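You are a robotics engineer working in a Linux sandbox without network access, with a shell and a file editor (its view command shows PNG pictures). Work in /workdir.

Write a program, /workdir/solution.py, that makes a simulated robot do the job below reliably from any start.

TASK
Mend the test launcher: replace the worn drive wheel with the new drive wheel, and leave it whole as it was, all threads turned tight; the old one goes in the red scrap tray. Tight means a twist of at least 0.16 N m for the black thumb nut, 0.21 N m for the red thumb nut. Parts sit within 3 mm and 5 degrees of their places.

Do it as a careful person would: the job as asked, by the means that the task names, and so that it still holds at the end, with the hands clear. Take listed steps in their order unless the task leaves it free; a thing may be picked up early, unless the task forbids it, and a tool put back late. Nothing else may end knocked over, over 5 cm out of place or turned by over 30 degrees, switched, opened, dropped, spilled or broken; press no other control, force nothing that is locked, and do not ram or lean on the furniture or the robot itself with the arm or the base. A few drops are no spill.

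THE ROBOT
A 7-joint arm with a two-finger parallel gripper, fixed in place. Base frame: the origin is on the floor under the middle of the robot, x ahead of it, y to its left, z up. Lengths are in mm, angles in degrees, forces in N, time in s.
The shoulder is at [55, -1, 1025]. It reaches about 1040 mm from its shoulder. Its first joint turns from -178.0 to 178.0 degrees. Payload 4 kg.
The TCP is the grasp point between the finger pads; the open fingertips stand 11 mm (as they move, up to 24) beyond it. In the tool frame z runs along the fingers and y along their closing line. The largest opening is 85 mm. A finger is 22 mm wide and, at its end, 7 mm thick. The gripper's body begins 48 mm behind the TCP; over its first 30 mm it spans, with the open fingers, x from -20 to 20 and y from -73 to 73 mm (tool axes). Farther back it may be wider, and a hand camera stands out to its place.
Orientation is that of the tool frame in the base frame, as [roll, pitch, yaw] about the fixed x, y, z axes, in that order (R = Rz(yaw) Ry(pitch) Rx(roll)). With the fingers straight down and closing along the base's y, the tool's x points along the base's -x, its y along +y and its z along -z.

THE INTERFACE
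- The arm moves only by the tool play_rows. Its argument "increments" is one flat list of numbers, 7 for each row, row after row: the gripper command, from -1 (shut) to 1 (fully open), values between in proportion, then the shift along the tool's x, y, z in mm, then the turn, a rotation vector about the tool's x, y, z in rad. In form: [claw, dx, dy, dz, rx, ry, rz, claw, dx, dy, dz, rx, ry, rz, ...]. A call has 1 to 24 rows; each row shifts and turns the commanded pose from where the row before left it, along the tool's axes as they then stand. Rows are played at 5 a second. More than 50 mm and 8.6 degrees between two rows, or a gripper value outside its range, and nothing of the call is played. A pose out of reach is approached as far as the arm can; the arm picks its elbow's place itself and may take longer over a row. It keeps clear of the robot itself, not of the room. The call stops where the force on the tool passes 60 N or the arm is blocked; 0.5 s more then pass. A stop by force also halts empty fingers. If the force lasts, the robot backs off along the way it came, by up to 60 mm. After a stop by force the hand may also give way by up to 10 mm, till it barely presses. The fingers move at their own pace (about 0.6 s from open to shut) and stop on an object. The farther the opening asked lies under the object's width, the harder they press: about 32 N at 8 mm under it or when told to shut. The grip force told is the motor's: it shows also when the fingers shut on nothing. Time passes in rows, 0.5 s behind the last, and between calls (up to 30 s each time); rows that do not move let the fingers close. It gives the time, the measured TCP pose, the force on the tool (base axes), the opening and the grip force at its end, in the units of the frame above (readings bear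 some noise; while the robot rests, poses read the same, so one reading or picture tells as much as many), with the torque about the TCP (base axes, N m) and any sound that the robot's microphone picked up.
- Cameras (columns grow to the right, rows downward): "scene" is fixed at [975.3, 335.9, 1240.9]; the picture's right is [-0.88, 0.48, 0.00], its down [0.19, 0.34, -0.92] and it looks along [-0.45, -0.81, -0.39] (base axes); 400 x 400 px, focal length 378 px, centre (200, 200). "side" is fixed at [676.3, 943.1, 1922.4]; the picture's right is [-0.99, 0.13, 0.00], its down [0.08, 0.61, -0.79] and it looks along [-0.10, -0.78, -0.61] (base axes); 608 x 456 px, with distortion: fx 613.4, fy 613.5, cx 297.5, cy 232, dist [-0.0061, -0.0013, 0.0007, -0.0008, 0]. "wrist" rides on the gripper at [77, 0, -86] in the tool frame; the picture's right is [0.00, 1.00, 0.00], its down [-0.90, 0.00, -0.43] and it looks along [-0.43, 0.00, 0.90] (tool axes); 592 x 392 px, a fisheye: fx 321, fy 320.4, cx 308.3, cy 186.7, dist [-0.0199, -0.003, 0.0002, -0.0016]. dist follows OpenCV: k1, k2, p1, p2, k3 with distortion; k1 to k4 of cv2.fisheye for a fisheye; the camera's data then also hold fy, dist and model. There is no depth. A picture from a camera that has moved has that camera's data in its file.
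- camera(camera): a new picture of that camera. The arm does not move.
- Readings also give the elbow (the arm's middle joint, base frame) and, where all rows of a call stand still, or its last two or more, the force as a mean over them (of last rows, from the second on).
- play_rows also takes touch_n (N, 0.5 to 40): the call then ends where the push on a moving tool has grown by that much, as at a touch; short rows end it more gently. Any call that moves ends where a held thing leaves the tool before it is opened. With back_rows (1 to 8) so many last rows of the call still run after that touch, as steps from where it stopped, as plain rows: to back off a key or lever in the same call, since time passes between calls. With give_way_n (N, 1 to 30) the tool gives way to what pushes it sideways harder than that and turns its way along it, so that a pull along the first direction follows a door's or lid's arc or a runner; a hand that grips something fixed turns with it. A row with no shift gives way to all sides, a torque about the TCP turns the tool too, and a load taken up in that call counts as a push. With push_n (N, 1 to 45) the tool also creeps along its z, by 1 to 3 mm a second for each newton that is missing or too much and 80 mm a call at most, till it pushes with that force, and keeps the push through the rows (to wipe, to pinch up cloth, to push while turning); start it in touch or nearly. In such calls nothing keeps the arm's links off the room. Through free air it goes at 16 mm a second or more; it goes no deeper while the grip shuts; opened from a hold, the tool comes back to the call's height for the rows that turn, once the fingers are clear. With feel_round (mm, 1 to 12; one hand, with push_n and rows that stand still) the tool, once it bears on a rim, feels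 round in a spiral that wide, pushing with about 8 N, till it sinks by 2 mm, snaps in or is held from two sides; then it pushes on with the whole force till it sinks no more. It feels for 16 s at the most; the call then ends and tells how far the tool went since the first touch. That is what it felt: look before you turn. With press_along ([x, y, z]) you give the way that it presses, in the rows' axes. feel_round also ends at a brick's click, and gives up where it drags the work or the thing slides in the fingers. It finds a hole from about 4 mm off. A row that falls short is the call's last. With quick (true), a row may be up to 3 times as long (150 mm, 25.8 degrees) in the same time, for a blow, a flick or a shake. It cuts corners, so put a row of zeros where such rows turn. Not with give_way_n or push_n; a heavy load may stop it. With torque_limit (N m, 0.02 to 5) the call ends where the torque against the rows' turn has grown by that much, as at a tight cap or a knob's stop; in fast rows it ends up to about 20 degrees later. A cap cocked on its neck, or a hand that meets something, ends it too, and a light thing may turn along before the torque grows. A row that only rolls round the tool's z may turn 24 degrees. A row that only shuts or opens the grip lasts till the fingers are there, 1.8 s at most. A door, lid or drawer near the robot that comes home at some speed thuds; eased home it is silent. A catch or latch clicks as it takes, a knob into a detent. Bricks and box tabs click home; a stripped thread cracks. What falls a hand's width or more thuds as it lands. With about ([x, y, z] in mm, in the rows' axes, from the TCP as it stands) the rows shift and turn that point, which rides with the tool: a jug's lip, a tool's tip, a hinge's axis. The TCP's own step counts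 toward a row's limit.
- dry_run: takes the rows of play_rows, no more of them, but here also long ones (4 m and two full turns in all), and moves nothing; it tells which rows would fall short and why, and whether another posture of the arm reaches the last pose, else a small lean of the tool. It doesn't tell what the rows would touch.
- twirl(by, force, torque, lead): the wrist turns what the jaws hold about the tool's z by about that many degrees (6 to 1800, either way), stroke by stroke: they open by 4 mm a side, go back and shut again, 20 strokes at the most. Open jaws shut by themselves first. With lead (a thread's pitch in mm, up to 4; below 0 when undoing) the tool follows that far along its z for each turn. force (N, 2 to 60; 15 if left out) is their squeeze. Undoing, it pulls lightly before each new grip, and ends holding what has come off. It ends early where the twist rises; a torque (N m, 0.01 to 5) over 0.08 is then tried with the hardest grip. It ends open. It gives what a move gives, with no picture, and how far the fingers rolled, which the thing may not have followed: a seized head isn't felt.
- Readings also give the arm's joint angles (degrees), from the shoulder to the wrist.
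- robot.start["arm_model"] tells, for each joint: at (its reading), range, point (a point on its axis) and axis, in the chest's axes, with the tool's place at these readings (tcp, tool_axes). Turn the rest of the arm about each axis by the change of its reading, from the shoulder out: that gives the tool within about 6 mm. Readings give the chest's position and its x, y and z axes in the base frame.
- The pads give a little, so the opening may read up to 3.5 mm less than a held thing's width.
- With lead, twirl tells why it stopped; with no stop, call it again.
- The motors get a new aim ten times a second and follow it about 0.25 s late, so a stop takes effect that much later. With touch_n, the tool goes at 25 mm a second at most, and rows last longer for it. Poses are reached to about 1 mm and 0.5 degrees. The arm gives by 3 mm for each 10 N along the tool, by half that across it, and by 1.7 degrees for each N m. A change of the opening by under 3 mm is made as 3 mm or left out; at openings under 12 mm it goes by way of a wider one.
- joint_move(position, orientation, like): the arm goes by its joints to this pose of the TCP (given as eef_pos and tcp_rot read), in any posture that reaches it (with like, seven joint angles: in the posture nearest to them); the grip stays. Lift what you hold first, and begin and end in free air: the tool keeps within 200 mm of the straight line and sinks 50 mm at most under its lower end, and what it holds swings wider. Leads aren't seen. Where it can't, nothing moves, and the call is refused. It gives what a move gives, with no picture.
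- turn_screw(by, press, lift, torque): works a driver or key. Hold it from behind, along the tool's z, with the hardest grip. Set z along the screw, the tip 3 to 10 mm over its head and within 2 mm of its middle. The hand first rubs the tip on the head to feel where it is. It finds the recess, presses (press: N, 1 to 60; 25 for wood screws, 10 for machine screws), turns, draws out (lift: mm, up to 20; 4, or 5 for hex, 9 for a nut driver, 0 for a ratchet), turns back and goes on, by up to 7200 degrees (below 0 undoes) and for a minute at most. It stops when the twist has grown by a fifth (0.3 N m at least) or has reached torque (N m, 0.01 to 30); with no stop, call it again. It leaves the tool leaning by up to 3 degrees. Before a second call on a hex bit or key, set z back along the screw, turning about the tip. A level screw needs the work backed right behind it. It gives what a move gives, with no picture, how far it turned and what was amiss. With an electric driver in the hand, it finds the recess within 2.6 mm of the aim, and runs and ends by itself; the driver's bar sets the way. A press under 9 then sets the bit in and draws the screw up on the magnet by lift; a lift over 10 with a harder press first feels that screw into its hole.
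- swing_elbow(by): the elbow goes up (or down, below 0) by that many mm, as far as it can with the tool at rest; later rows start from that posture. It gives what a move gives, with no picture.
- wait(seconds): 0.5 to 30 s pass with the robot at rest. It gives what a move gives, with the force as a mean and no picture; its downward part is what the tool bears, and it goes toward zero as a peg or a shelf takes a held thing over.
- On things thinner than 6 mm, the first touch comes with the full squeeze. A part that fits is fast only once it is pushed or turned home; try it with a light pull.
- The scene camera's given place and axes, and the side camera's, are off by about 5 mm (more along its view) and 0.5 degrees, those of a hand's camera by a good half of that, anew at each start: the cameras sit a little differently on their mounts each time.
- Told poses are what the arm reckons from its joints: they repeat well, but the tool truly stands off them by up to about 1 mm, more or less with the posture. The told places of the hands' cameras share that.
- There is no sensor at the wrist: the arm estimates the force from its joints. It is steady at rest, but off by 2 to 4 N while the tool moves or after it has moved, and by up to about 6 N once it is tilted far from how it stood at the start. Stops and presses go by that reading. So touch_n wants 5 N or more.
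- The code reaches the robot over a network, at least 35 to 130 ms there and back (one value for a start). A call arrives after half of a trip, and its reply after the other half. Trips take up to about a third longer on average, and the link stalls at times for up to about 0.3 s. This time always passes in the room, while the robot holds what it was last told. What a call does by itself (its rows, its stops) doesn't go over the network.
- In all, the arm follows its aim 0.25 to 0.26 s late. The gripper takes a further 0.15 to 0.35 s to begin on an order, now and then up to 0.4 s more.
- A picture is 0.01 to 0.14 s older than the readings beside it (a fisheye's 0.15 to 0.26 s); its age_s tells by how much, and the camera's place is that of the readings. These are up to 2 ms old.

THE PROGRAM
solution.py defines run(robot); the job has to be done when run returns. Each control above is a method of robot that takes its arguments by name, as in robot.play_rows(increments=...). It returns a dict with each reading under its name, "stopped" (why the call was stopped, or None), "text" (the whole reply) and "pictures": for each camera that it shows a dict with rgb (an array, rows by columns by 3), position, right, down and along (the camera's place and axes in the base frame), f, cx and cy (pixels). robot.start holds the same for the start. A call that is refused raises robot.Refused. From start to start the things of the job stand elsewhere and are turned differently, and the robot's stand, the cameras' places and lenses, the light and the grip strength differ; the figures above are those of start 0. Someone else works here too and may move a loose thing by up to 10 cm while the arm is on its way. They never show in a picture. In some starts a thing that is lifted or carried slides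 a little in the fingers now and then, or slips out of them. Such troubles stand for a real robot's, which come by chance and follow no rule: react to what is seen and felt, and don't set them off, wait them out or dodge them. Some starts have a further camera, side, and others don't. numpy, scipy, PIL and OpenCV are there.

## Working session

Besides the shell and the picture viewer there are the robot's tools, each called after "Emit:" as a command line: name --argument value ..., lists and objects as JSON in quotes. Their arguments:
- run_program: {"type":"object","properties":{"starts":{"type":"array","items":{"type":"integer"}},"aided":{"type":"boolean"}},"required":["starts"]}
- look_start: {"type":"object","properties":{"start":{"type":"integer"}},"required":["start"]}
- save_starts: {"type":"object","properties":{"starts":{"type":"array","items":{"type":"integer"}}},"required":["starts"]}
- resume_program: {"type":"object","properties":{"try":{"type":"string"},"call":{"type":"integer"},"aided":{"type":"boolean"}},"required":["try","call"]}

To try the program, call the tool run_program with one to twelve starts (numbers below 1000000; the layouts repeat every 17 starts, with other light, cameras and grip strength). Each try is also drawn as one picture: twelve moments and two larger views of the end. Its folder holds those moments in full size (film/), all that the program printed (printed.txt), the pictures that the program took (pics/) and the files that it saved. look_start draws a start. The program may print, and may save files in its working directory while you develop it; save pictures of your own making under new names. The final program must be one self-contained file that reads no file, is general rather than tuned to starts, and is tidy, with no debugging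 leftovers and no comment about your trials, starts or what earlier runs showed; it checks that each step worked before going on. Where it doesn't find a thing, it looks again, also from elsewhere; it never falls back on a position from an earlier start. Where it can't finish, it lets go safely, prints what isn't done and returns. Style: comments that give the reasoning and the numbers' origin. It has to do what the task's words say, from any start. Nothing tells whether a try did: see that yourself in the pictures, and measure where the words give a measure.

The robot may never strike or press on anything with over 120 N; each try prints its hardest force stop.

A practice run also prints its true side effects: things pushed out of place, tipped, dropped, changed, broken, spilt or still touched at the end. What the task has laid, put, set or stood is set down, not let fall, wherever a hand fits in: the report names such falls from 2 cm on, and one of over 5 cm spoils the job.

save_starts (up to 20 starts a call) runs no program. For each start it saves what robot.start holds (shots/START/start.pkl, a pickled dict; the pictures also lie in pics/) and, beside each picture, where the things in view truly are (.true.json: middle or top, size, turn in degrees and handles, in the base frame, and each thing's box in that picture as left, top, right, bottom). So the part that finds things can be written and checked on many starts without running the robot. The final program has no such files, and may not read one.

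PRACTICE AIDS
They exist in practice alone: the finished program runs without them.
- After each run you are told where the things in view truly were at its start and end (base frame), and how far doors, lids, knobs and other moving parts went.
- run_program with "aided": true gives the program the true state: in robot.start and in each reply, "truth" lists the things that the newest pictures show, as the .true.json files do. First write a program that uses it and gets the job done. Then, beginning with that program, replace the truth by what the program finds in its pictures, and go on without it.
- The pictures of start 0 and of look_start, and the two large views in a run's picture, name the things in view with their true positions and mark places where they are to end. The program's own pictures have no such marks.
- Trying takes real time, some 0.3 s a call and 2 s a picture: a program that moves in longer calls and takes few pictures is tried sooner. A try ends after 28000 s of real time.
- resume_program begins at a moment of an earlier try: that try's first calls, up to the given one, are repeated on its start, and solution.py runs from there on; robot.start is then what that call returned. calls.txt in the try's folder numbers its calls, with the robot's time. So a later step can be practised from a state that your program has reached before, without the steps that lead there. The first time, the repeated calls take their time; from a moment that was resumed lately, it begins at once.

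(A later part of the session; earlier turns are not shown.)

View /workdir/v/all_scene.png

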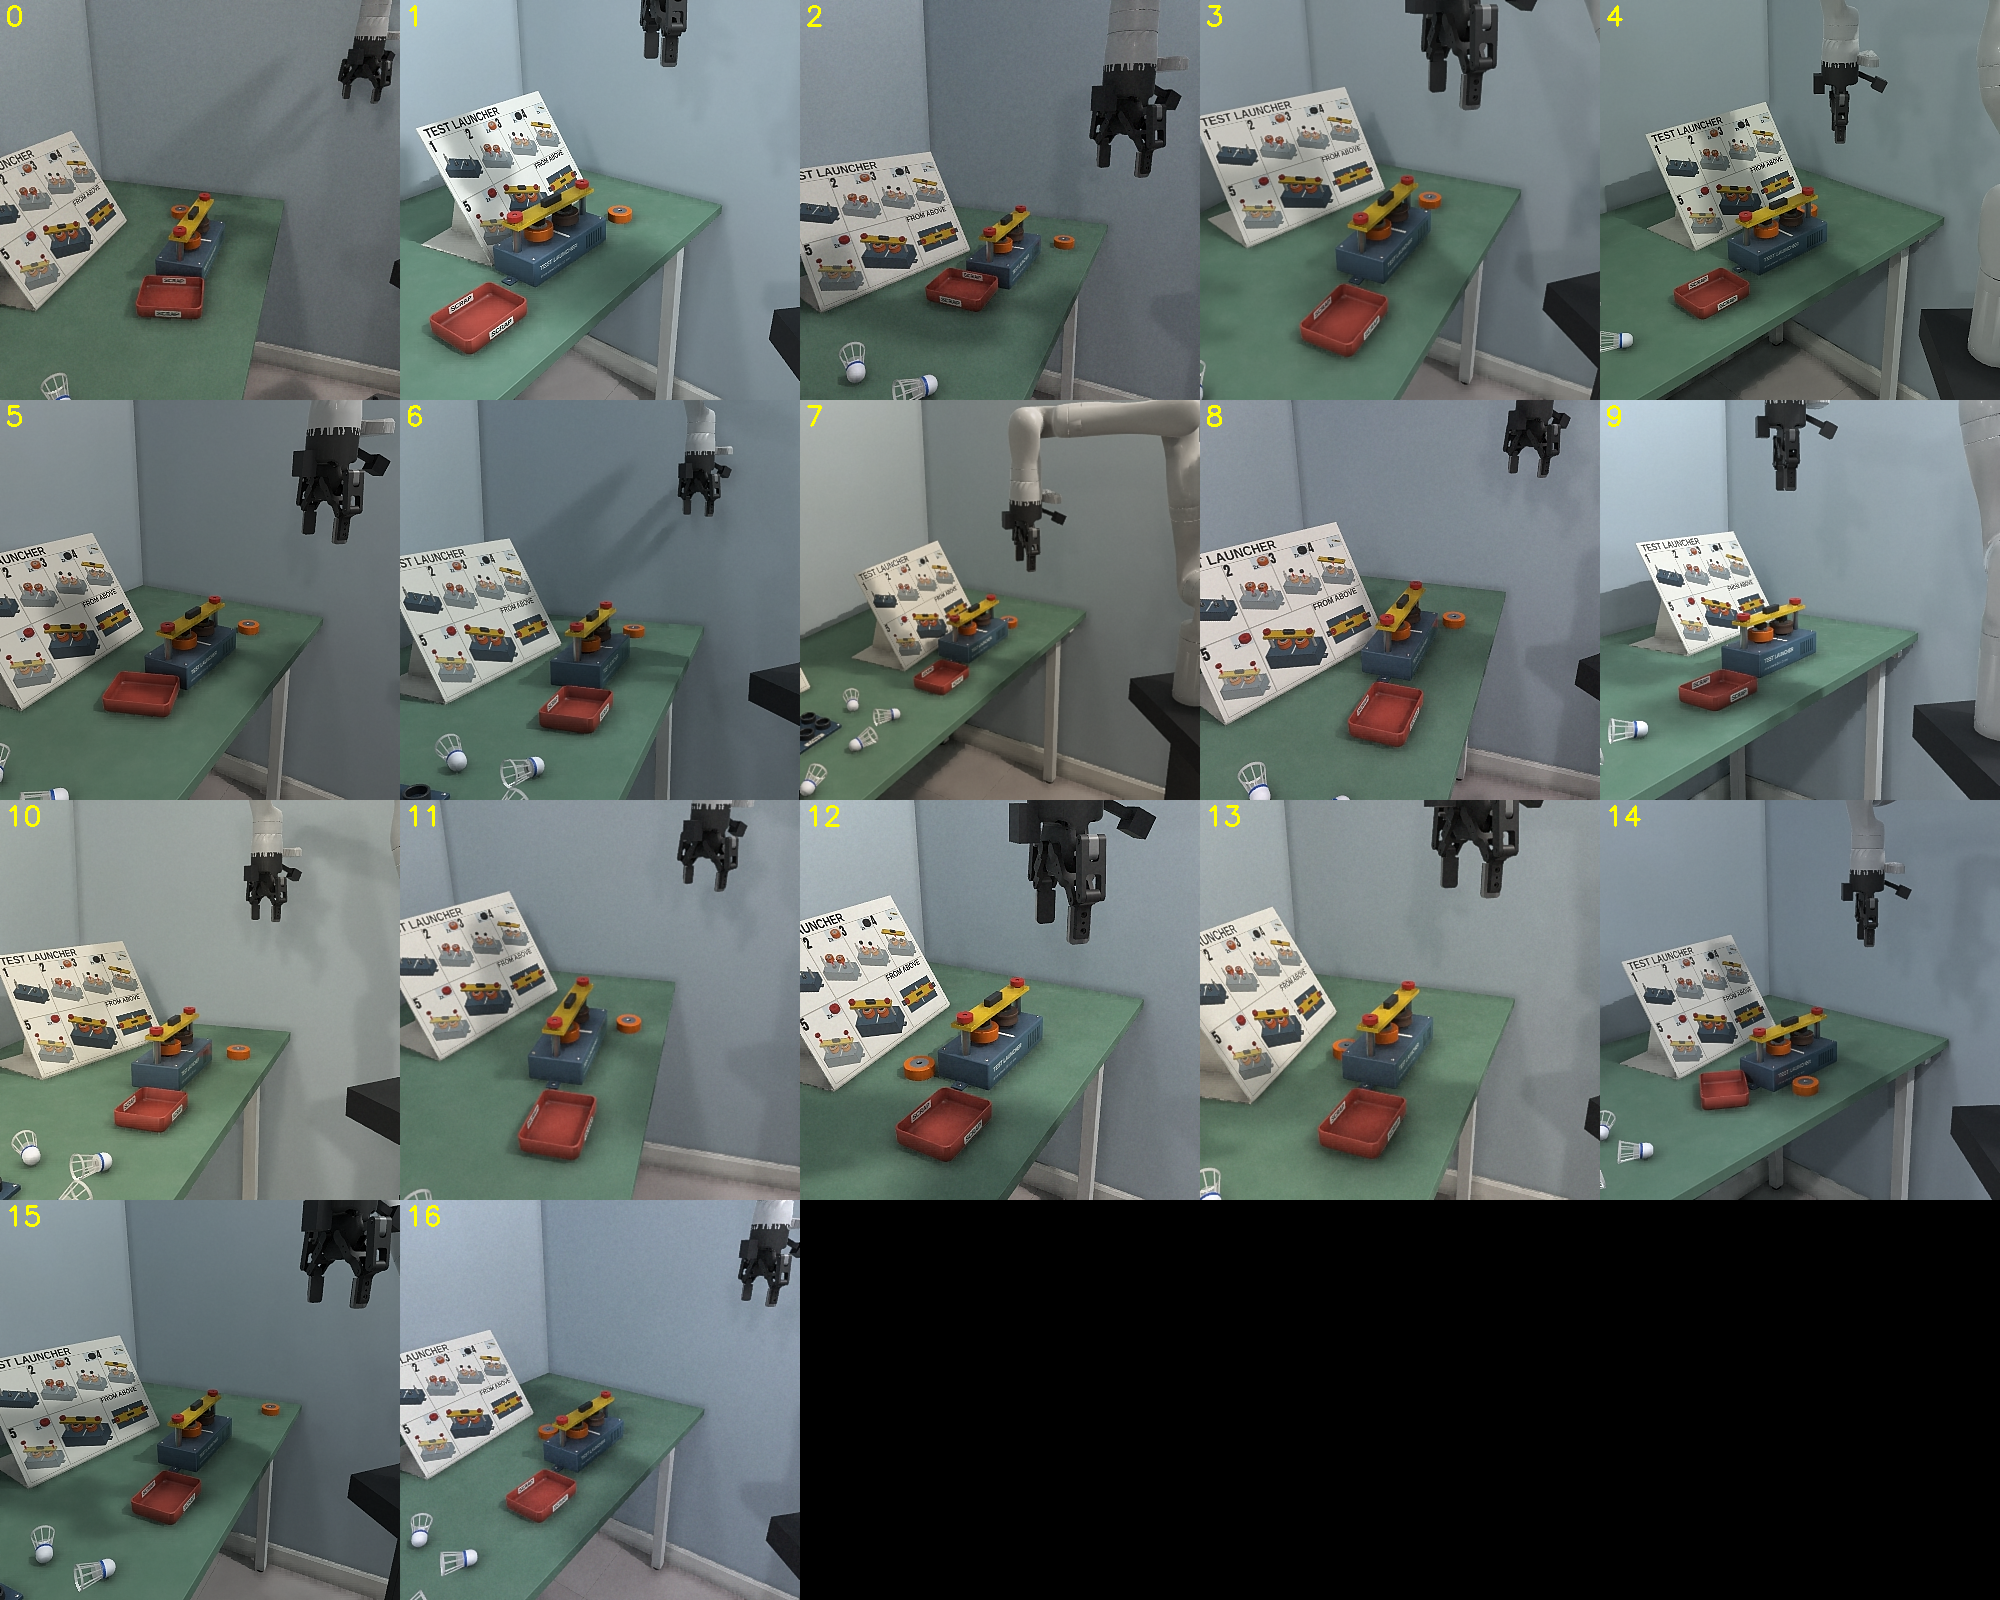

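View /workdir/v/all_side.png

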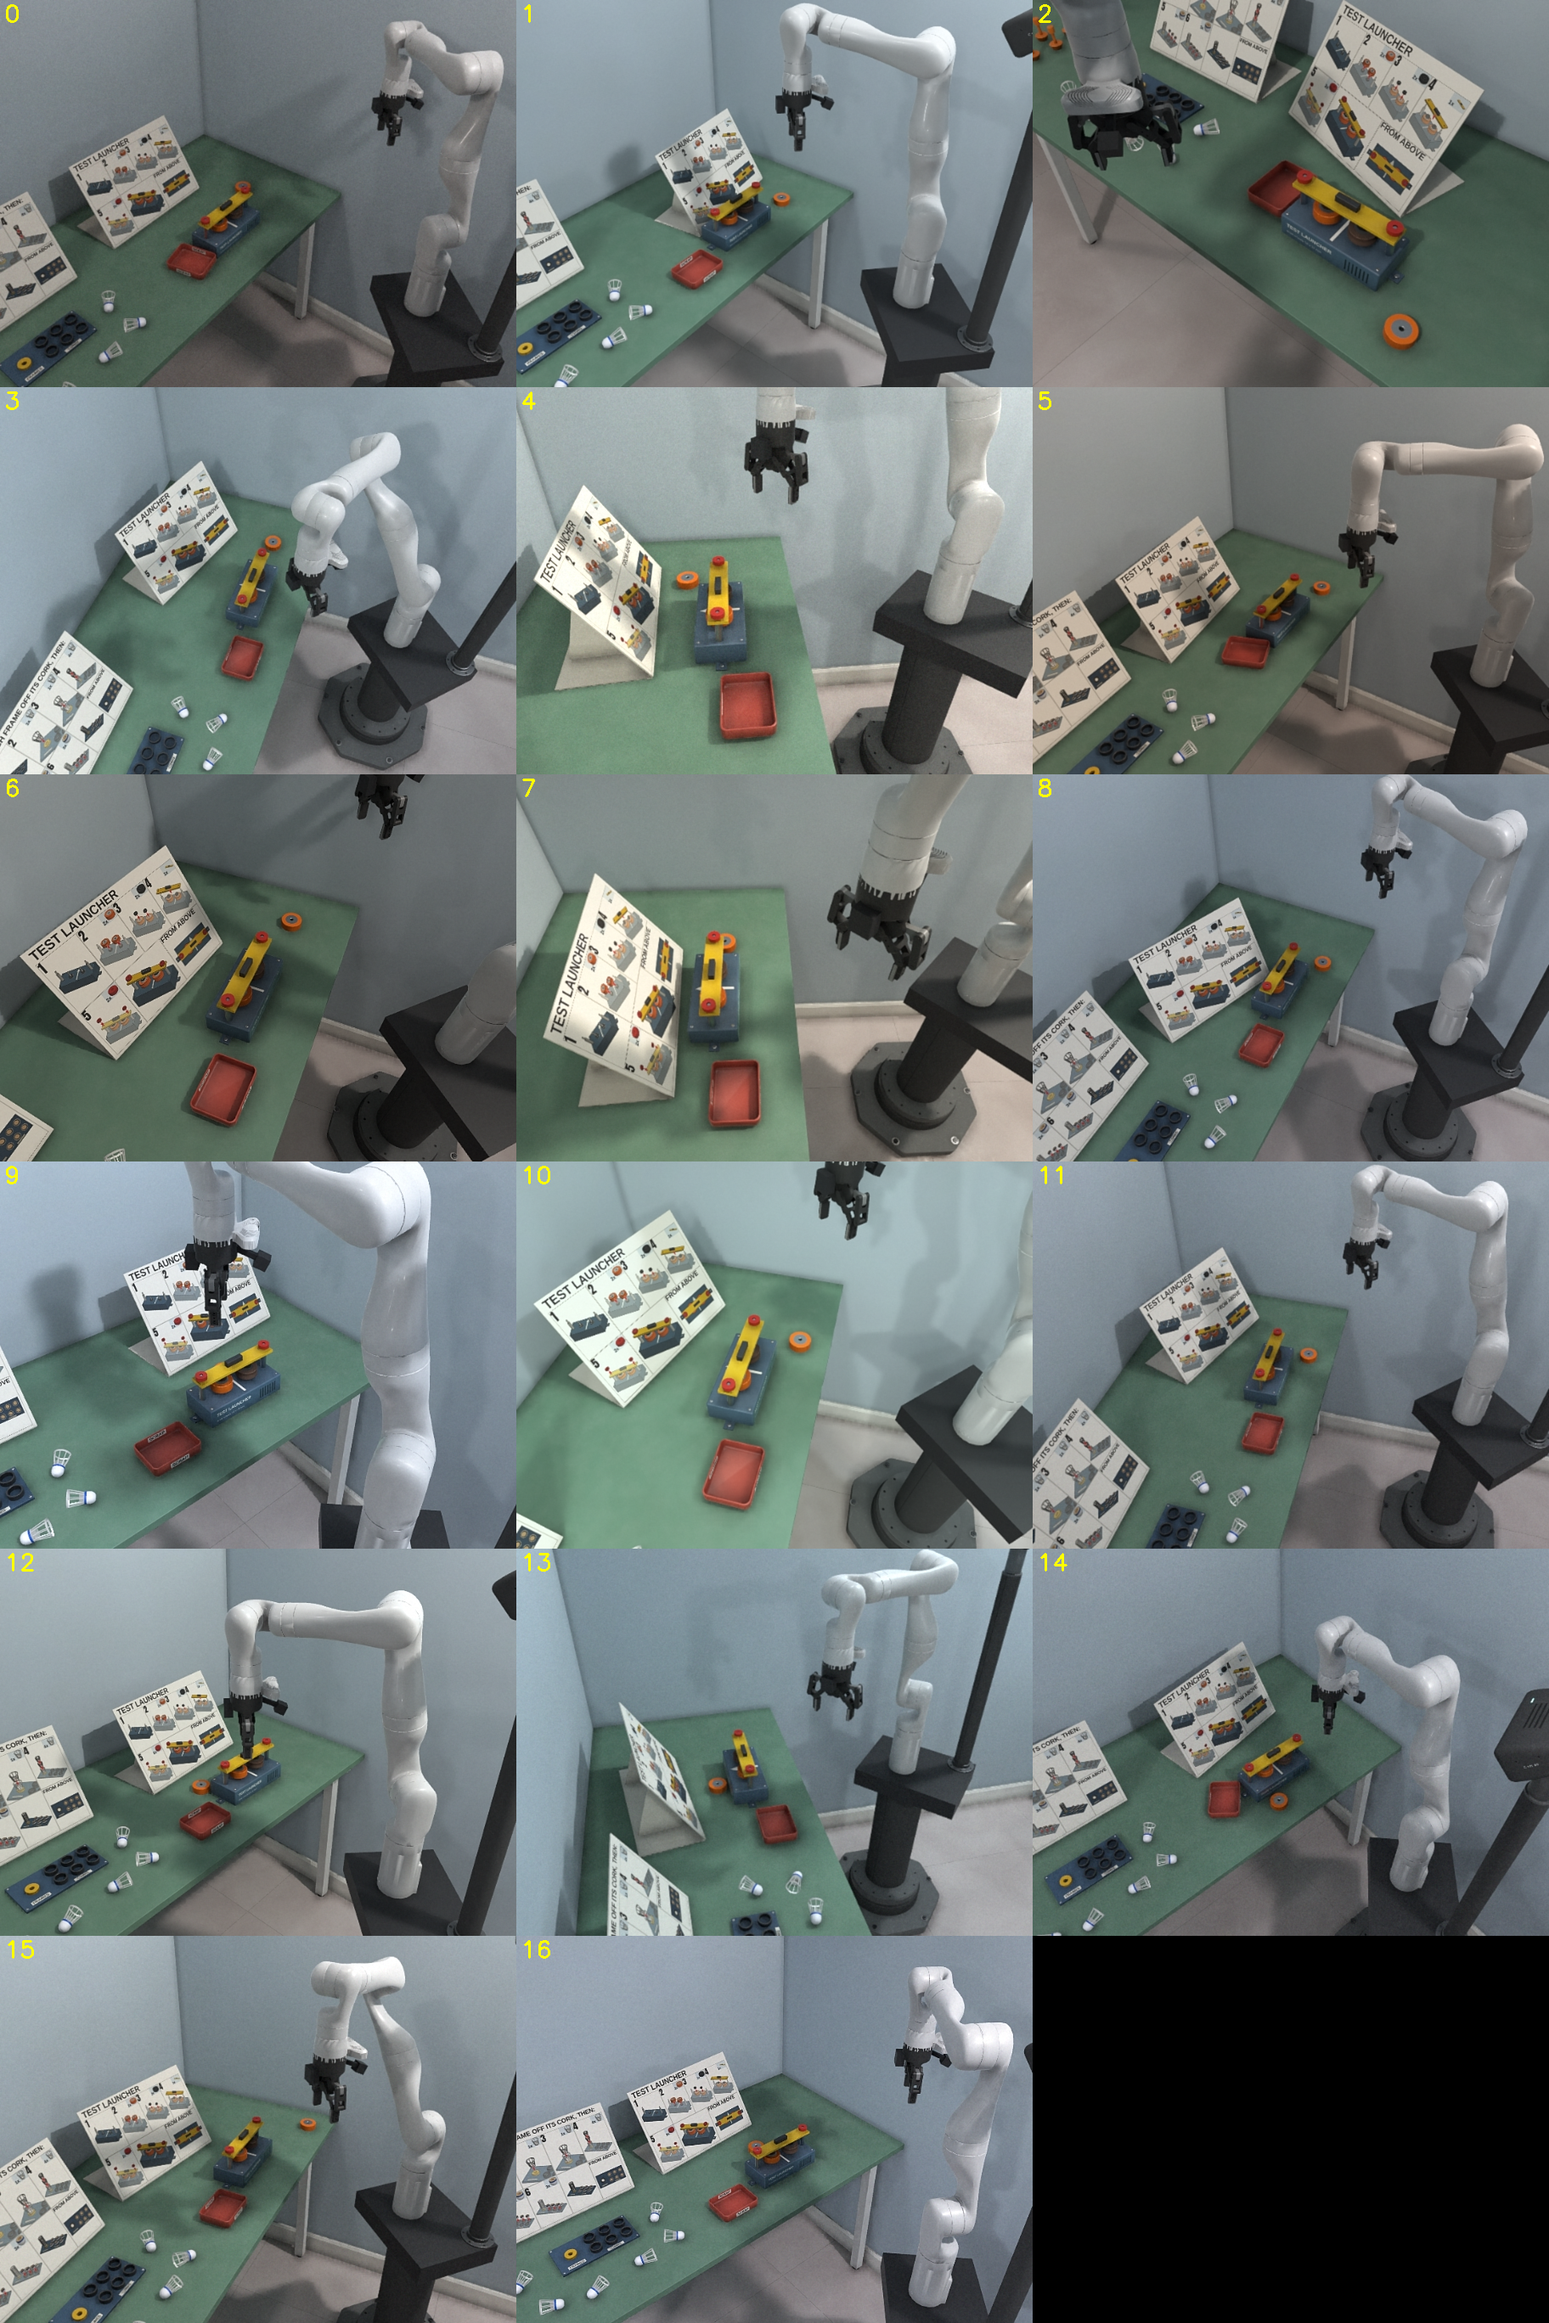

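```bash
cd /workdir; cat > base.py <<'E'
import numpy as np, cv2, pickle
from scipy.spatial.transform import Rotation as Rot
def rot_of(r): return Rot.from_euler('xyz', r['tcp_rot'], degrees=True).as_matrix()
def down(yaw, tilt=0):
    return Rot.from_euler('xyz',[180,0,yaw],degrees=True).as_matrix() @ Rot.from_euler('y',tilt,degrees=True).as_matrix()
class Arm:
    def __init__(s, robot):
        s.robot=robot; s.r=robot.start; s.claw=1.0; s.n=0
    @property
    def p(s): return np.array(s.r['eef_pos'],float)
    @property
    def R(s): return rot_of(s.r)
    def go(s,p,R=None,claw=None,step=40,turn=8,hold=0,**kw):
        if claw is not None: s.claw=claw
        p=np.array(p,float); R0=s.R; p0=s.p
        R=R0 if R is None else R
        rv=Rot.from_matrix(R0.T@R).as_rotvec()
        n=max(1,int(np.ceil(max(np.linalg.norm(p-p0)/step,np.degrees(np.linalg.norm(rv))/turn))))
        rows=[]
        for i in range(n):
            Ri=R0@Rot.from_rotvec(rv*i/n).as_matrix()
            rows.append([s.claw,*(Ri.T@(p-p0)/n),*(rv/n)])
        rows+=[[s.claw,0,0,0,0,0,0]]*hold
        for i in range(0,len(rows),24):
            s.r=s.robot.play_rows(increments=[float(x) for r in rows[i:i+24] for x in r],**kw)
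            if s.r['stopped']: break
        s.show('go %s'%np.round(p,1))
        return s.r
    def show(s,tag):
        r=s.r
        print(tag,'| t',r['time_s'],'p',r['eef_pos'],'rot',r['tcp_rot'],'F',r['force'],'T',r['wrist_torque'],'op',r['opening'],r['finger_force'],'J',r['joint angles'],'stop',r['stopped'],'pics',list(r.get('pictures',{})))
    def pic(s,name,cam='wrist'):
        r=s.robot.camera(camera=cam)
        p=r['pictures'][cam]
        pickle.dump({'pic':p,'truth':r.get('truth'),'r':{k:v for k,v in r.items() if k!='pictures'}},open(f'{name}.pkl','wb'))
        return p
E
cat base.py > solution.py; cat >> solution.py <<'E'
def run(robot):
    a=Arm(robot)
    T=robot.start['truth']
    print(T)
    T=T['things'] if isinstance(T,dict) else T
    g=[t for t in T if t['name']=='wheel guard'][0]
    c=np.array(g['centre']); u=np.array([1,1,0])/2**.5; v=np.array([1,-1,0])/2**.5; z=np.array([0,0,1.])
    a.go(c+z*200,down(-135)); print(a.r['text'])
    a.pic('a')
    a.go(c+z*100,down(-135)); a.pic('b')
    a.go(c+z*40+u*100,down(-135)); a.pic('c')
    a.go(c+z*40-u*100,down(-135)); a.pic('d')
    a.go(c+z*150,down(-135))
    a.go(c+z*100+v*20,down(170,-20)); a.pic('e')
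    a.go(c+z*100+v*20,down(170,20)); a.pic('f')
    a.go(c+z*20-v*120,down(170,-25)); a.pic('g')
    print(a.r['text'])
    r=robot.dry_run(increments=[1,0,0,0,0,0,0.9]); print(r['text'])
    r=robot.dry_run(increments=[1,0,0,0,0,0,-0.9]); print(r['text'])
E
```

```text
(no output)
```

Emit:
run_program --starts '[1]' --aided true

```text
start 1: the program ran to its end; ended at 15 s after 17 calls; force stops 0; side effects: none; picture: runs/002_start1/film.png
truly, at the start (base frame, mm): wheel guard middle [523.0, -382.0, 860.0], turned -135.0 degrees; drive wheel middle [552.0, -353.0, 814.0], turned -135.0 degrees; drive wheel middle [353.0, -525.0, 751.0], turned 78.0 degrees; black thumb nut middle [552.0, -353.0, 833.0], turned -135.0 degrees; red thumb nut middle [594.0, -311.0, 863.0], turned -135.0 degrees; black thumb nut middle [494.0, -411.0, 833.0], turned -135.0 degrees; red thumb nut middle [452.0, -453.0, 863.0], turned -135.0 degrees; worn drive wheel middle [494.0, -411.0, 814.0], turned -135.0 degrees; red scrap tray top [658.0, -177.0, 743.0], turned -135.0 degrees
truly, at the end (base frame, mm): wheel guard middle [523.0, -382.0, 860.0], turned -135.0 degrees; drive wheel middle [552.0, -353.0, 814.0], turned -135.0 degrees; drive wheel middle [353.0, -525.0, 751.0], turned 78.0 degrees; black thumb nut middle [552.0, -353.0, 833.0], turned -135.0 degrees; red thumb nut middle [594.0, -311.0, 863.0], turned -135.0 degrees; black thumb nut middle [494.0, -411.0, 833.0], turned -135.0 degrees; red thumb nut middle [452.0, -453.0, 863.0], turned -135.0 degrees; worn drive wheel middle [494.0, -411.0, 814.0], turned -135.0 degrees; red scrap tray top [658.0, -177.0, 743.0], turned -135.0 degrees; scrap tray middle [658.0, -177.0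, 755.0], turned -135.0 degrees; leaflet middle [603.0, -578.0, 873.0], turned -126.0 degrees
523. -382. 1060.] | t 2.1 p [522.2, -382.1, 1058.7] rot [179.9, 0.2, -135.1] F [-1.4, 0.2, 0.5] T [-0.01, -0.22, 0.04] op 85.2 0.0 J [-33.2, 43.4, 19.4, 40.6, -13.4, 97.6, -89.3] stop None pics []
time_s: 2.1
eef_pos: [522.2, -382.1, 1058.7]
tcp_rot: [179.9, 0.2, -135.1]
force: [-1.4, 0.2, 0.5]
wrist_torque: [-0.01, -0.22, 0.04]
opening: 85.2
finger_force: 0.0
joint angles: [-33.2, 43.4, 19.4, 40.6, -13.4, 97.6, -89.3]
elbow: [300.0, -164.1, 1329.0]
joints allow a turn about the tool's z of: [90.0, -280.0]
chest position: [-0.0, -0.1, 1024.6]
chest axes: [[1.0, 0.0, 0.0], [0.0, 1.0, 0.0001], [0.0, -0.0001, 1.0]]
go [ 523. -382.  960.] | t 3.2 p [522.9, -382.4, 961.1] rot [180.0, -0.1, -135.0] F [2.2, 0.6, 2.2] T [-0.08, 0.32, -0.05] op 85.2 0.0 J [-31.2, 44.3, 19.3, 57.3, -13.4, 80.4, -87.5] stop None pics []
go [ 593.7 -311.3  900. ] | t 4.5 p [594.2, -311.1, 899.5] rot [180.0, -0.3, -135.1] F [1.7, -1.3, 0.0] T [0.18, 0.25, -0.06] op 85.2 0.1 J [-22.0, 49.6, 19.0, 58.3, -14.6, 74.2, -96.4] stop None pics []
go [ 452.3 -452.7  900. ] | t 6.2 p [452.9, -452.3, 899.3] rot [-180.0, 0.3, -134.8] F [0.3, -0.2, 0.7] T [-0.03, 0.1, 0.05] op 85.2 0.0 J [-40.4, 46.8, 19.0, 64.2, -14.8, 71.3, -76.3] stop None pics []
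go [ 523. -382. 1010.] | t 7.7 p [523.1, -382.2, 1010.1] rot [-180.0, -0.1, -134.9] F [0.6, -0.5, 0.3] T [0.12, 0.26, 0.1] op 85.2 0.0 J [-32.2, 43.1, 18.7, 50.1, -12.5, 88.3, -88.5] stop None pics []
go [ 537.1 -396.1  960. ] | t 9.9 p [536.8, -396.3, 959.7] rot [179.9, 20.2, 169.7] F [1.1, 0.6, 0.7] T [-0.16, 0.19, -0.04] op 85.2 0.1 J [-31.4, 35.8, 24.8, 78.6, -33.0, 56.3, -124.5] stop None pics []
go [ 537.1 -396.1  960. ] | t 12.3 p [536.5, -395.6, 959.4] rot [-179.5, -16.5, 170.2] F [0.3, 1.3, -0.7] T [-0.13, 0.13, 0.06] op 85.2 0.0 J [-35.4, 67.7, 8.4, 9.0, 0.9, 117.7, -149.9] stop None pics []
go [ 438.1 -297.1  880. ] | t 15.3 p [437.9, -296.6, 879.9] rot [180.0, 25.2, 169.7] F [1.4, 0.1, 0.6] T [0.02, 0.26, 0.02] op 85.2 0.0 J [-53.9, 25.0, -8.0, 117.1, -33.7, 21.0, -113.2] stop None pics []
time_s: 15.3
eef_pos: [437.9, -296.6, 879.9]
tcp_rot: [180.0, 25.2, 169.7]
force: [1.4, 0.1, 0.6]
wrist_torque: [0.02, 0.26, 0.02]
opening: 85.2
finger_force: 0.0
joint angles: [-53.9, 25.0, -8.0, 117.1, -33.7, 21.0, -113.2]
elbow: [160.0, -146.0, 1406.0]
joints allow a turn about the tool's z of: [90.0, -360.0]
chest position: [-0.1, -0.0, 1024.6]
chest axes: [[1.0, 0.0, 0.0], [0.0, 1.0, 0.0], [0.0, 0.0, 1.0]]
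every row is in reach
every row is in reach
```

```bash
cd /workdir; ls -R runs/002_start1 | head -60; head -c 2500 runs/002_start1/printed.txt; cat runs/002_start1/calls.txt; cat > mont.py <<'E'
import sys,pickle,cv2,numpy as np
def load(f):
    if f.endswith('.pkl'): return pickle.load(open(f,'rb'))['pic']['rgb'][:,:,::-1].copy()
    return cv2.imread(f)
def mont(fs,out,cols=2,scale=1.5,crop=None):
    ims=[]
    for f in fs:
        im=load(f)
        if crop: im=im[crop[1]:crop[3],crop[0]:crop[2]]
        im=cv2.resize(im,None,fx=scale,fy=scale,interpolation=cv2.INTER_CUBIC)
        cv2.putText(im,'/'.join(f.split('/')[-3:])[-40:],(5,15),0,0.5,(0,255,255),1); ims.append(im)
    H=max(i.shape[0] for i in ims); W=max(i.shape[1] for i in ims)
    ims=[np.pad(i,((0,H-i.shape[0]),(0,W-i.shape[1]),(0,0))) for i in ims]
    while len(ims)%cols: ims.append(ims[0]*0)
    cv2.imwrite(out,np.vstack([np.hstack(ims[r:r+cols]) for r in range(0,len(ims),cols)]))
if __name__=='__main__':
    crop=None; a=sys.argv[1:]
    if a[0].startswith('crop='): crop=[int(x) for x in a[0][5:].split(',')]; a=a[1:]
    mont(a[2:],'v/m.png',int(a[0]),float(a[1]),crop)
E
python3 mont.py 2 1.5 runs/002_start1/{a,b,c,d,e,g}.pkl
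```

```text
runs/002_start1:
a.pkl
b.pkl
c.pkl
calls.txt
d.pkl
e.pkl
f.pkl
film
film.png
g.pkl
pics
printed.txt
solution.py

runs/002_start1/film:
00_0s.png
01_0s.png
02_6s.png
03_6s.png
04_6s.png
05_6s.png
06_12s.png
07_12s.png
08_12s.png
09_12s.png
10_15s.png
11_15s.png

runs/002_start1/pics:
000_scene.json
000_scene.png
000_side.json
000_side.png
000_wrist.json
000_wrist.png
002_wrist.json
002_wrist.png
004_wrist.json
004_wrist.png
006_wrist.json
006_wrist.png
009_wrist.json
009_wrist.png
012_wrist.json
012_wrist.png
015_wrist.json
015_wrist.png
017_wrist.json
017_wrist.png
[{'name': 'wheel guard', 'centre': [523.0, -382.0, 860.0], 'size': [228.0, 42.0, 24.0], 'yaw': -135.0, 'tilt': 0, 'foot_top_z': [848.0, 872.0]}, {'name': 'drive wheel', 'centre': [552.0, -353.0, 814.0], 'size': [58.0, 58.0, 22.0], 'yaw': -135.0, 'tilt': 0, 'foot_top_z': [803.0, 825.0]}, {'name': 'drive wheel', 'centre': [353.0, -525.0, 751.0], 'size': [58.0, 58.0, 22.0], 'yaw': 78.0, 'tilt': 0, 'foot_top_z': [740.0, 762.0]}, {'name': 'black thumb nut', 'centre': [552.0, -353.0, 833.0], 'size': [30.0, 30.0, 15.0], 'yaw': -135.0, 'tilt': 0, 'foot_top_z': [825.0, 840.0]}, {'name': 'red thumb nut', 'centre': [594.0, -311.0, 863.0], 'size': [30.0, 30.0, 15.0], 'yaw': -135.0, 'tilt': 0, 'foot_top_z': [856.0, 871.0]}, {'name': 'black thumb nut', 'centre': [494.0, -411.0, 833.0], 'size': [30.0, 30.0, 15.0], 'yaw': -135.0, 'tilt': 0, 'foot_top_z': [825.0, 840.0]}, {'name': 'red thumb nut', 'centre': [452.0, -453.0, 863.0], 'size': [30.0, 30.0, 15.0], 'yaw': -135.0, 'tilt': 0, 'foot_top_z': [856.0, 871.0]}, {'name': 'worn drive wheel', 'centre': [494.0, -411.0, 814.0], 'size': [58.0, 58.0, 22.0], 'yaw': -135.0, 'tilt': 0, 'foot_top_z': [803.0, 825.0]}, {'name': 'red scrap tray', 'top': [658.0, -177.0, 743.0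], 'size': [120.0, 90.0], 'yaw': -135.0}]
go [ 523. -382. 1060.] | t 2.1 p [522.2, -382.1, 1058.7] rot [179.9, 0.2, -135.1] F [-1.4, 0.2, 0.5] T [-0.01, -0.22, 0.04] op 85.2 0.0 J [-33.2, 43.4, 19.4, 40.6, -13.4, 97.6, -89.3] stop None pics []
time_s: 2.1
eef_pos: [522.2, -382.1, 1058.7]
tcp_rot: [179.9, 0.2, -135.1]
force: [-1.4, 0.2, 0.5]
wrist_torque: [-0.01, -0.22, 0.04]
opening: 85.2
finger_force: 0.0
joint angles: [-33.2, 43.4, 19.4, 40.6, -13.4, 97.6, -89.3]
elbow: [300.0, -164.1, 1329.0]
joints allow a turn about the tool's z of: [90.0, -280.0]
chest position: [-0.0, -0.1, 1024.6]
chest axes: [[1.0, 0.0, 0.0], [0.0, 1.0, 0.0001], [0.0, -0.0001, 1.0]]
go [ 523. -382.  960.] | t 3.2 p [522.9, -382.4, 961.1] rot [180.0, -0.1, -135.0] F [2.2, 0.6, 2.2] T [-0.08, 0.32, -0.05] op 85.2 0.0 J [-31.2, 44.3, 19.3, 57.3, -13.4, 80.4, -87.5] stop None pics []
go [ 593.7 -311.3  900. ] | t 4.5 p [594.2, -311.1, 899.5] rot [180.0, -0.3, -135.1] F [1.7, -1.3, 0.0] T [0.18, 0.25, -0.06] op 85.2 0.1 J [-22.0, 49.6, 19.0, 58.3, -14.6, 74.2, -96.4] stop None pics []
go [ 452.3 -452.7  900. ] | t 6.2 p [452.9, -452.3, 899.3] rot [-180.0, 0.3, -134.8] F [0.3, -0.2, 0.7] T [-0.03, 0.1, 0.05] op 85.2 0.0 J [-40.4, 46.8, 19.0, 64.2, -14.8, 71.3, -76.3] stop None pics []
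go [ 523.1 2.1 s play_rows
2 2.1 s camera
3 3.2 s play_rows
4 3.3 s camera
5 4.5 s play_rows
6 4.5 s camera
7 6.2 s play_rows
8 6.3 s camera
9 7.7 s play_rows
10 9.9 s play_rows
11 10.0 s camera
12 12.3 s play_rows
13 12.4 s camera
14 15.3 s play_rows
15 15.3 s camera
16 15.4 s dry_run
17 15.4 s dry_run
```

View /workdir/v/m.png

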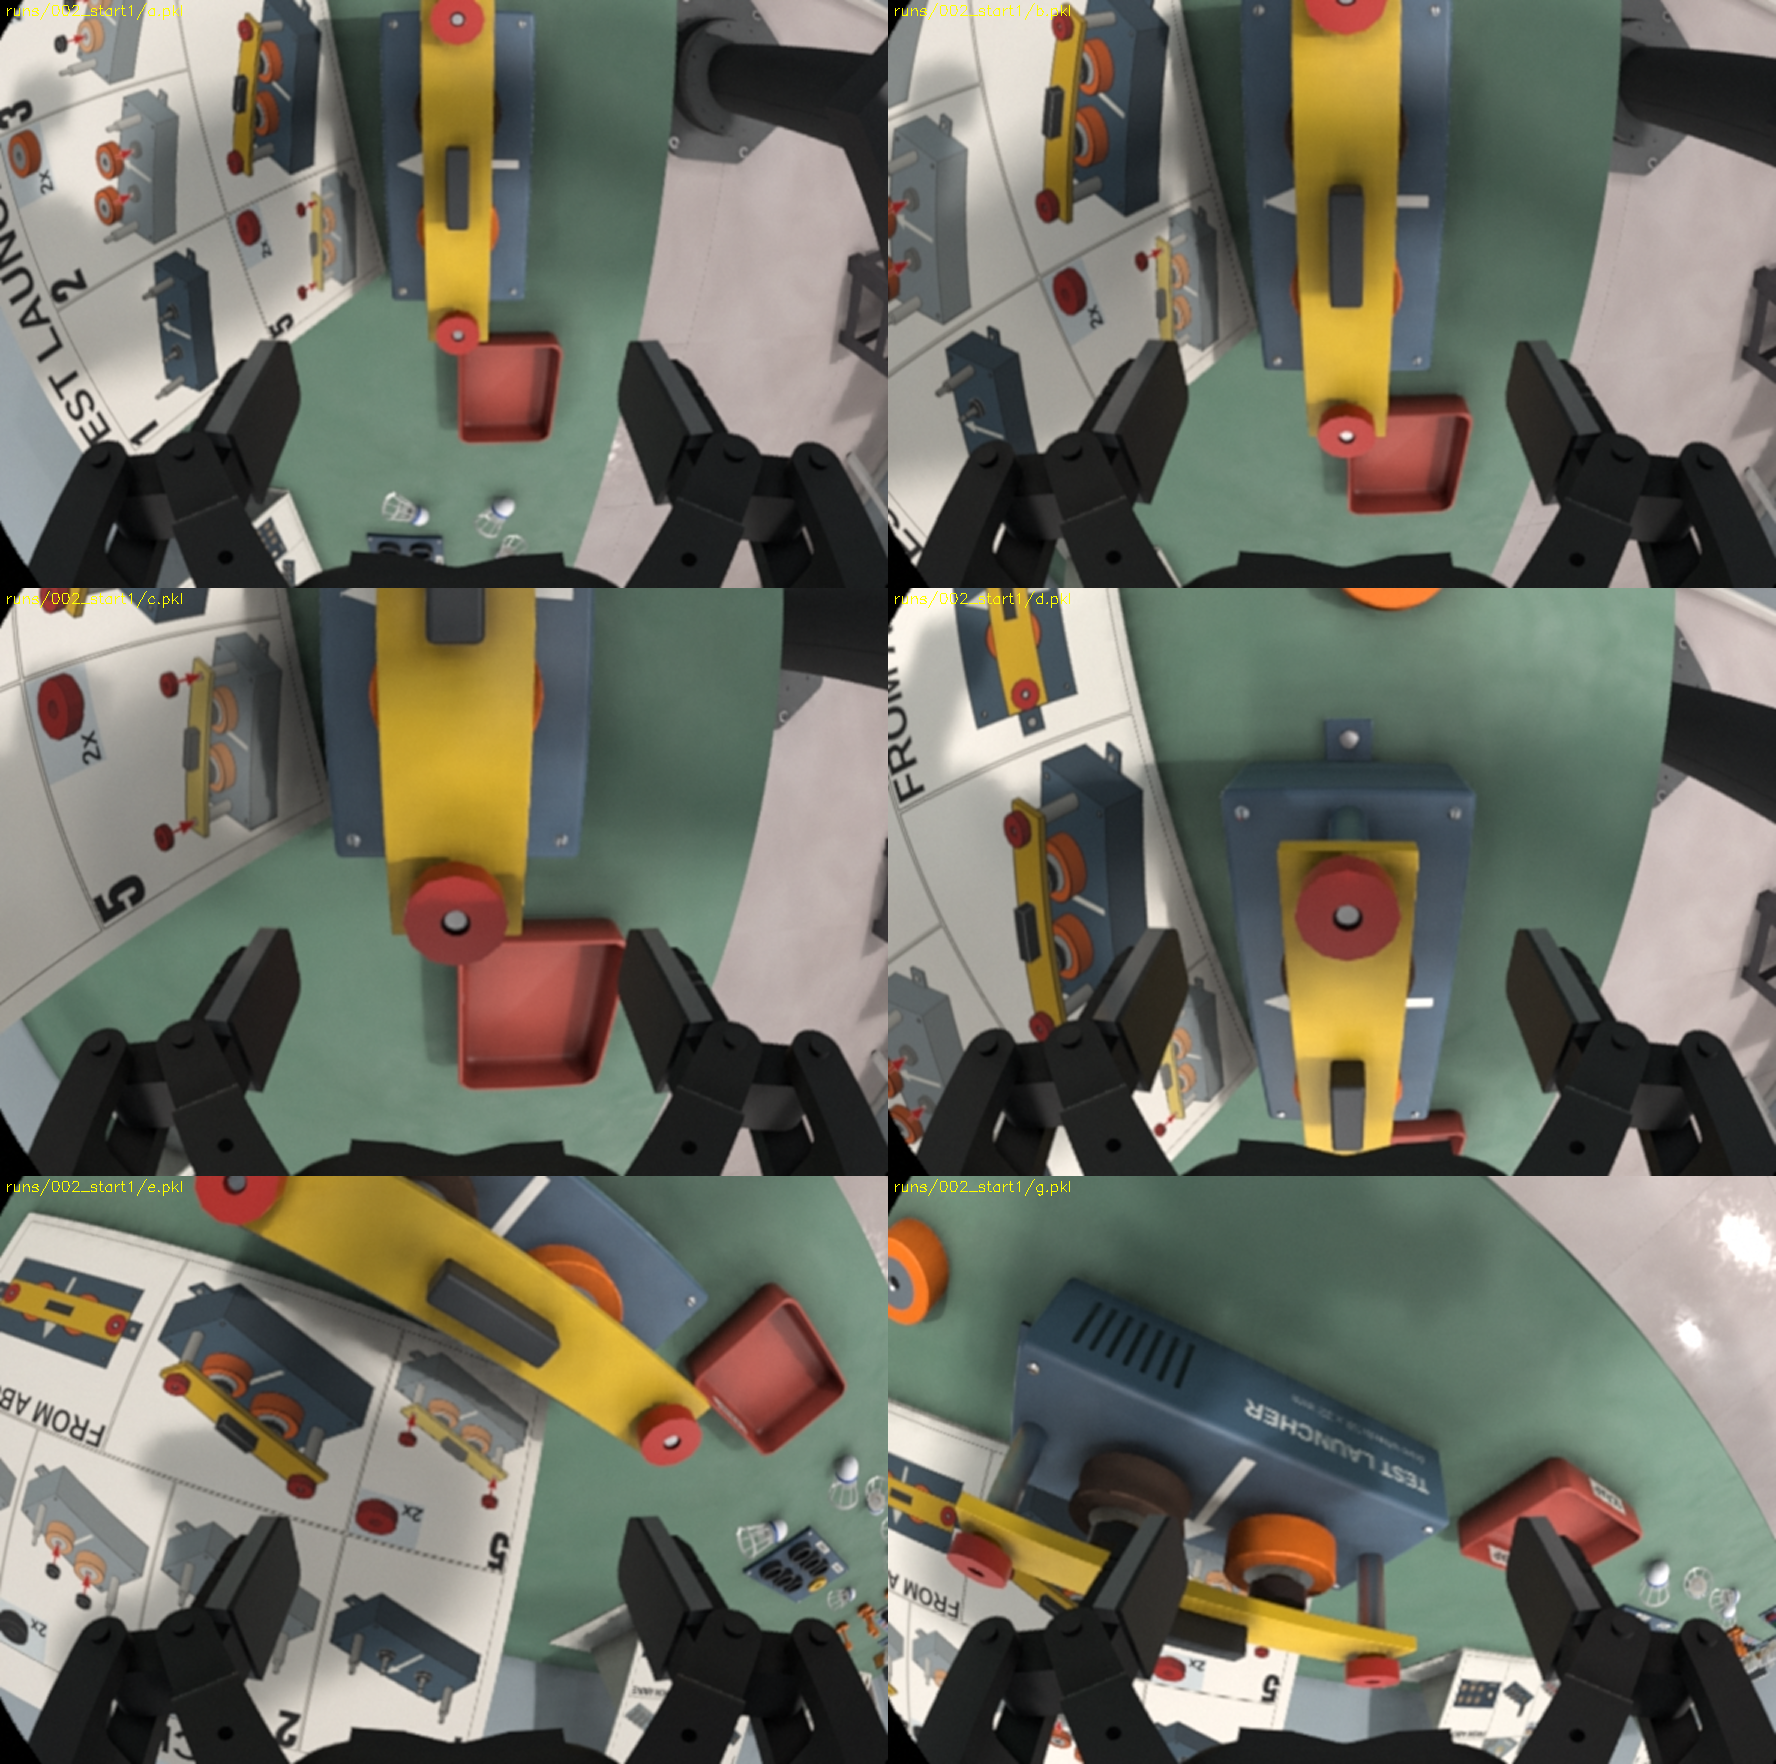

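```bash
cd /workdir; cat base.py > solution.py; cat >> solution.py <<'E'
def tr(r,name):
    return [(t['centre'],t['yaw'],t['tilt']) for t in r.get('truth',[]) if t['name']==name]
def run(robot):
    a=Arm(robot)
    T=robot.start['truth']
    g=[t for t in T if t['name']=='wheel guard'][0]
    c=np.array(g['centre']); u=np.array([1,1,0])/2**.5; v=np.array([1,-1,0])/2**.5; z=np.array([0,0,1.])
    w=[np.array(t['centre']) for t in T if t['name']=='drive wheel' and t['centre'][2]<780][0]
    a.go(c+z*200,down(-135))
    a.go(w+z*200,down(-135),hold=2)
    a.go(w+z*50,down(-135),hold=2); a.pic('wheel')
    a.go(w+z*200,down(-135),hold=2)
    n=c+u*100; n[2]=930
    a.go(n,down(-45),hold=2)
    for k in range(2):
        a.r=robot.play_rows(increments=[1,0,0,0,0,0,0]); a.show('zero')
    for k in range(3):
        a.go(n,down(-45),hold=1)
    for d in (0.3,0.3,0.3,-0.3,-0.3,-0.3,1,1,-1,-1):
        a.r=robot.play_rows(increments=[1,d,0,0,0,0,0]); a.show('dx %s'%d)
    n[2]=900
    a.go(n,down(-45),claw=0.1,hold=1)
    a.pic('pre')
    n[2]=882
    a.go(n,down(-45),hold=1)
    a.go(n,down(-45),hold=1)
    a.go(n,down(-45),claw=-1,hold=3)
    a.pic('grip')
    for k in range(6):
        a.r=robot.twirl(by=-360,force=30,torque=0.6,lead=-1.5); a.show('twirl'); print(a.r['text'].split('chest axes')[0][-10:], a.r['text'].split('\n')[-3:], [k for k in a.r])
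        r=robot.camera(camera='wrist'); print(tr(r,'red thumb nut'))
        if a.r['finger_force']>5: break
    print(a.r['text'])
    a.go(a.p+z*30); a.pic('held')
E
```

```text
(no output)
```

Emit:
run_program --starts '[1]' --aided true

```text
start 1: the program ran to its end; ended at 248 s after 41 calls; force stops 0; side effects: none; picture: runs/003_start1/film.png
truly, at the start (base frame, mm): wheel guard middle [523.0, -382.0, 860.0], turned -135.0 degrees; drive wheel middle [552.0, -353.0, 814.0], turned -135.0 degrees; drive wheel middle [353.0, -525.0, 751.0], turned 78.0 degrees; black thumb nut middle [552.0, -353.0, 833.0], turned -135.0 degrees; red thumb nut middle [594.0, -311.0, 863.0], turned -135.0 degrees; black thumb nut middle [494.0, -411.0, 833.0], turned -135.0 degrees; red thumb nut middle [452.0, -453.0, 863.0], turned -135.0 degrees; worn drive wheel middle [494.0, -411.0, 814.0], turned -135.0 degrees; red scrap tray top [658.0, -177.0, 743.0], turned -135.0 degrees
truly, at the end (base frame, mm): wheel guard middle [523.0, -382.0, 860.0], turned -135.0 degrees; drive wheel middle [552.0, -353.0, 814.0], turned -135.0 degrees; drive wheel middle [353.0, -525.0, 751.0], turned 78.0 degrees; black thumb nut middle [552.0, -353.0, 833.0], turned -135.0 degrees; red thumb nut middle [594.0, -311.0, 871.0], turned -136.0 degrees; black thumb nut middle [494.0, -411.0, 833.0], turned -135.0 degrees; red thumb nut middle [452.0, -453.0, 863.0], turned -135.0 degrees; worn drive wheel middle [494.0, -411.0, 814.0], turned -135.0 degrees; red scrap tray top [658.0, -177.0, 743.0], turned -135.0 degrees; scrap tray middle [658.0, -177.0, 755.0], turned -135.0 degrees; leaflet middle [603.0, -578.0, 873.0], turned -126.0 degrees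; used cork middle [794.0, -27.0, 753.0], turned 15.0 degrees; used frame middle [892.0, -117.0, 757.0], turned -85.0 degrees; used frame middle [820.0, -20.0, 757.0], turned 15.0 degrees; used cork middle [890.0, -91.0, 753.0], turned -85.0 degrees
67.0], -135.0, 0), ([452.0, -453.0, 863.0], -135.0, 0)]
twirl | t 170.4 p [593.8, -311.0, 887.0] rot [-179.9, 0.2, 135.3] F [-0.1, -0.9, -1.5] T [0.07, 0.02, -0.01] op 44.4 0.2 J [-42.7, 52.9, -29.9, 58.7, 24.7, 73.7, 151.5] stop None pics []
, 1024.6]
 ['chest axes: [[1.0, 0.0, 0.0], [0.0, 1.0, 0.0], [0.0, 0.0, 1.0]]', 'fingers rolled: -360.0', 'strokes: 3'] ['stopped', 'text', 'time_s', 'eef_pos', 'tcp_rot', 'force', 'mean force', 'wrist_torque', 'opening', 'finger_force', 'joint angles', 'elbow', 'chest position', 'chest axes', 'fingers rolled', 'strokes', 'truth', 'pictures']
[([594.0, -311.0, 868.0], -136.0, 0), ([452.0, -453.0, 863.0], -135.0, 0)]
twirl | t 208.3 p [593.9, -311.4, 888.7] rot [179.7, 0.1, 135.1] F [0.0, 0.8, 0.1] T [-0.05, 0.12, -0.04] op 44.7 0.1 J [-42.8, 52.8, -29.7, 58.5, 24.0, 73.8, 151.9] stop None pics []
, 1024.6]
 ['chest axes: [[1.0, 0.0, 0.0], [0.0, 1.0, 0.0], [0.0, 0.0, 1.0]]', 'fingers rolled: -360.0', 'strokes: 3'] ['stopped', 'text', 'time_s', 'eef_pos', 'tcp_rot', 'force', 'mean force', 'wrist_torque', 'opening', 'finger_force', 'joint angles', 'elbow', 'chest position', 'chest axes', 'fingers rolled', 'strokes', 'truth', 'pictures']
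[([594.0, -311.0, 870.0], -136.0, 0), ([452.0, -453.0, 863.0], -135.0, 0)]
twirl | t 246.5 p [593.9, -311.3, 890.7] rot [-179.9, 0.0, 135.0] F [-0.2, -1.4, -0.7] T [0.02, 0.1, -0.1] op 44.7 0.0 J [-42.3, 52.7, -29.2, 58.0, 23.8, 74.4, 151.9] stop None pics []
, 1024.6]
 ['chest axes: [[1.0, 0.0, 0.0], [0.0, 1.0, 0.0], [0.0, 0.0, 1.0]]', 'fingers rolled: -360.0', 'strokes: 3'] ['stopped', 'text', 'time_s', 'eef_pos', 'tcp_rot', 'force', 'mean force', 'wrist_torque', 'opening', 'finger_force', 'joint angles', 'elbow', 'chest position', 'chest axes', 'fingers rolled', 'strokes', 'truth', 'pictures']
[([594.0, -311.0, 871.0], -136.0, 0), ([452.0, -453.0, 863.0], -135.0, 0)]
time_s: 246.5
eef_pos: [593.9, -311.3, 890.7]
tcp_rot: [-179.9, 0.0, 135.0]
force: [-0.2, -1.4, -0.7]
mean force: [-0.25, -1.41, -0.67]
wrist_torque: [0.02, 0.1, -0.1]
opening: 44.7
finger_force: 0.0
joint angles: [-42.3, 52.7, -29.2, 58.0, 23.8, 74.4, 151.9]
elbow: [302.1, -229.0, 1281.9]
chest position: [-0.0, -0.0, 1024.6]
chest axes: [[1.0, 0.0, 0.0], [0.0, 1.0, 0.0], [0.0, 0.0, 1.0]]
fingers rolled: -360.0
strokes: 3
go [ 593.9 -311.3  920.7] | t 247.8 p [593.8, -311.1, 921.1] rot [-180.0, 0.0, 135.0] F [1.5, -0.9, 0.5] T [0.27, 0.18, -0.08] op 0.0 31.0 J [-42.1, 51.2, -29.6, 55.2, 23.1, 78.5, 152.7] stop None pics []
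```

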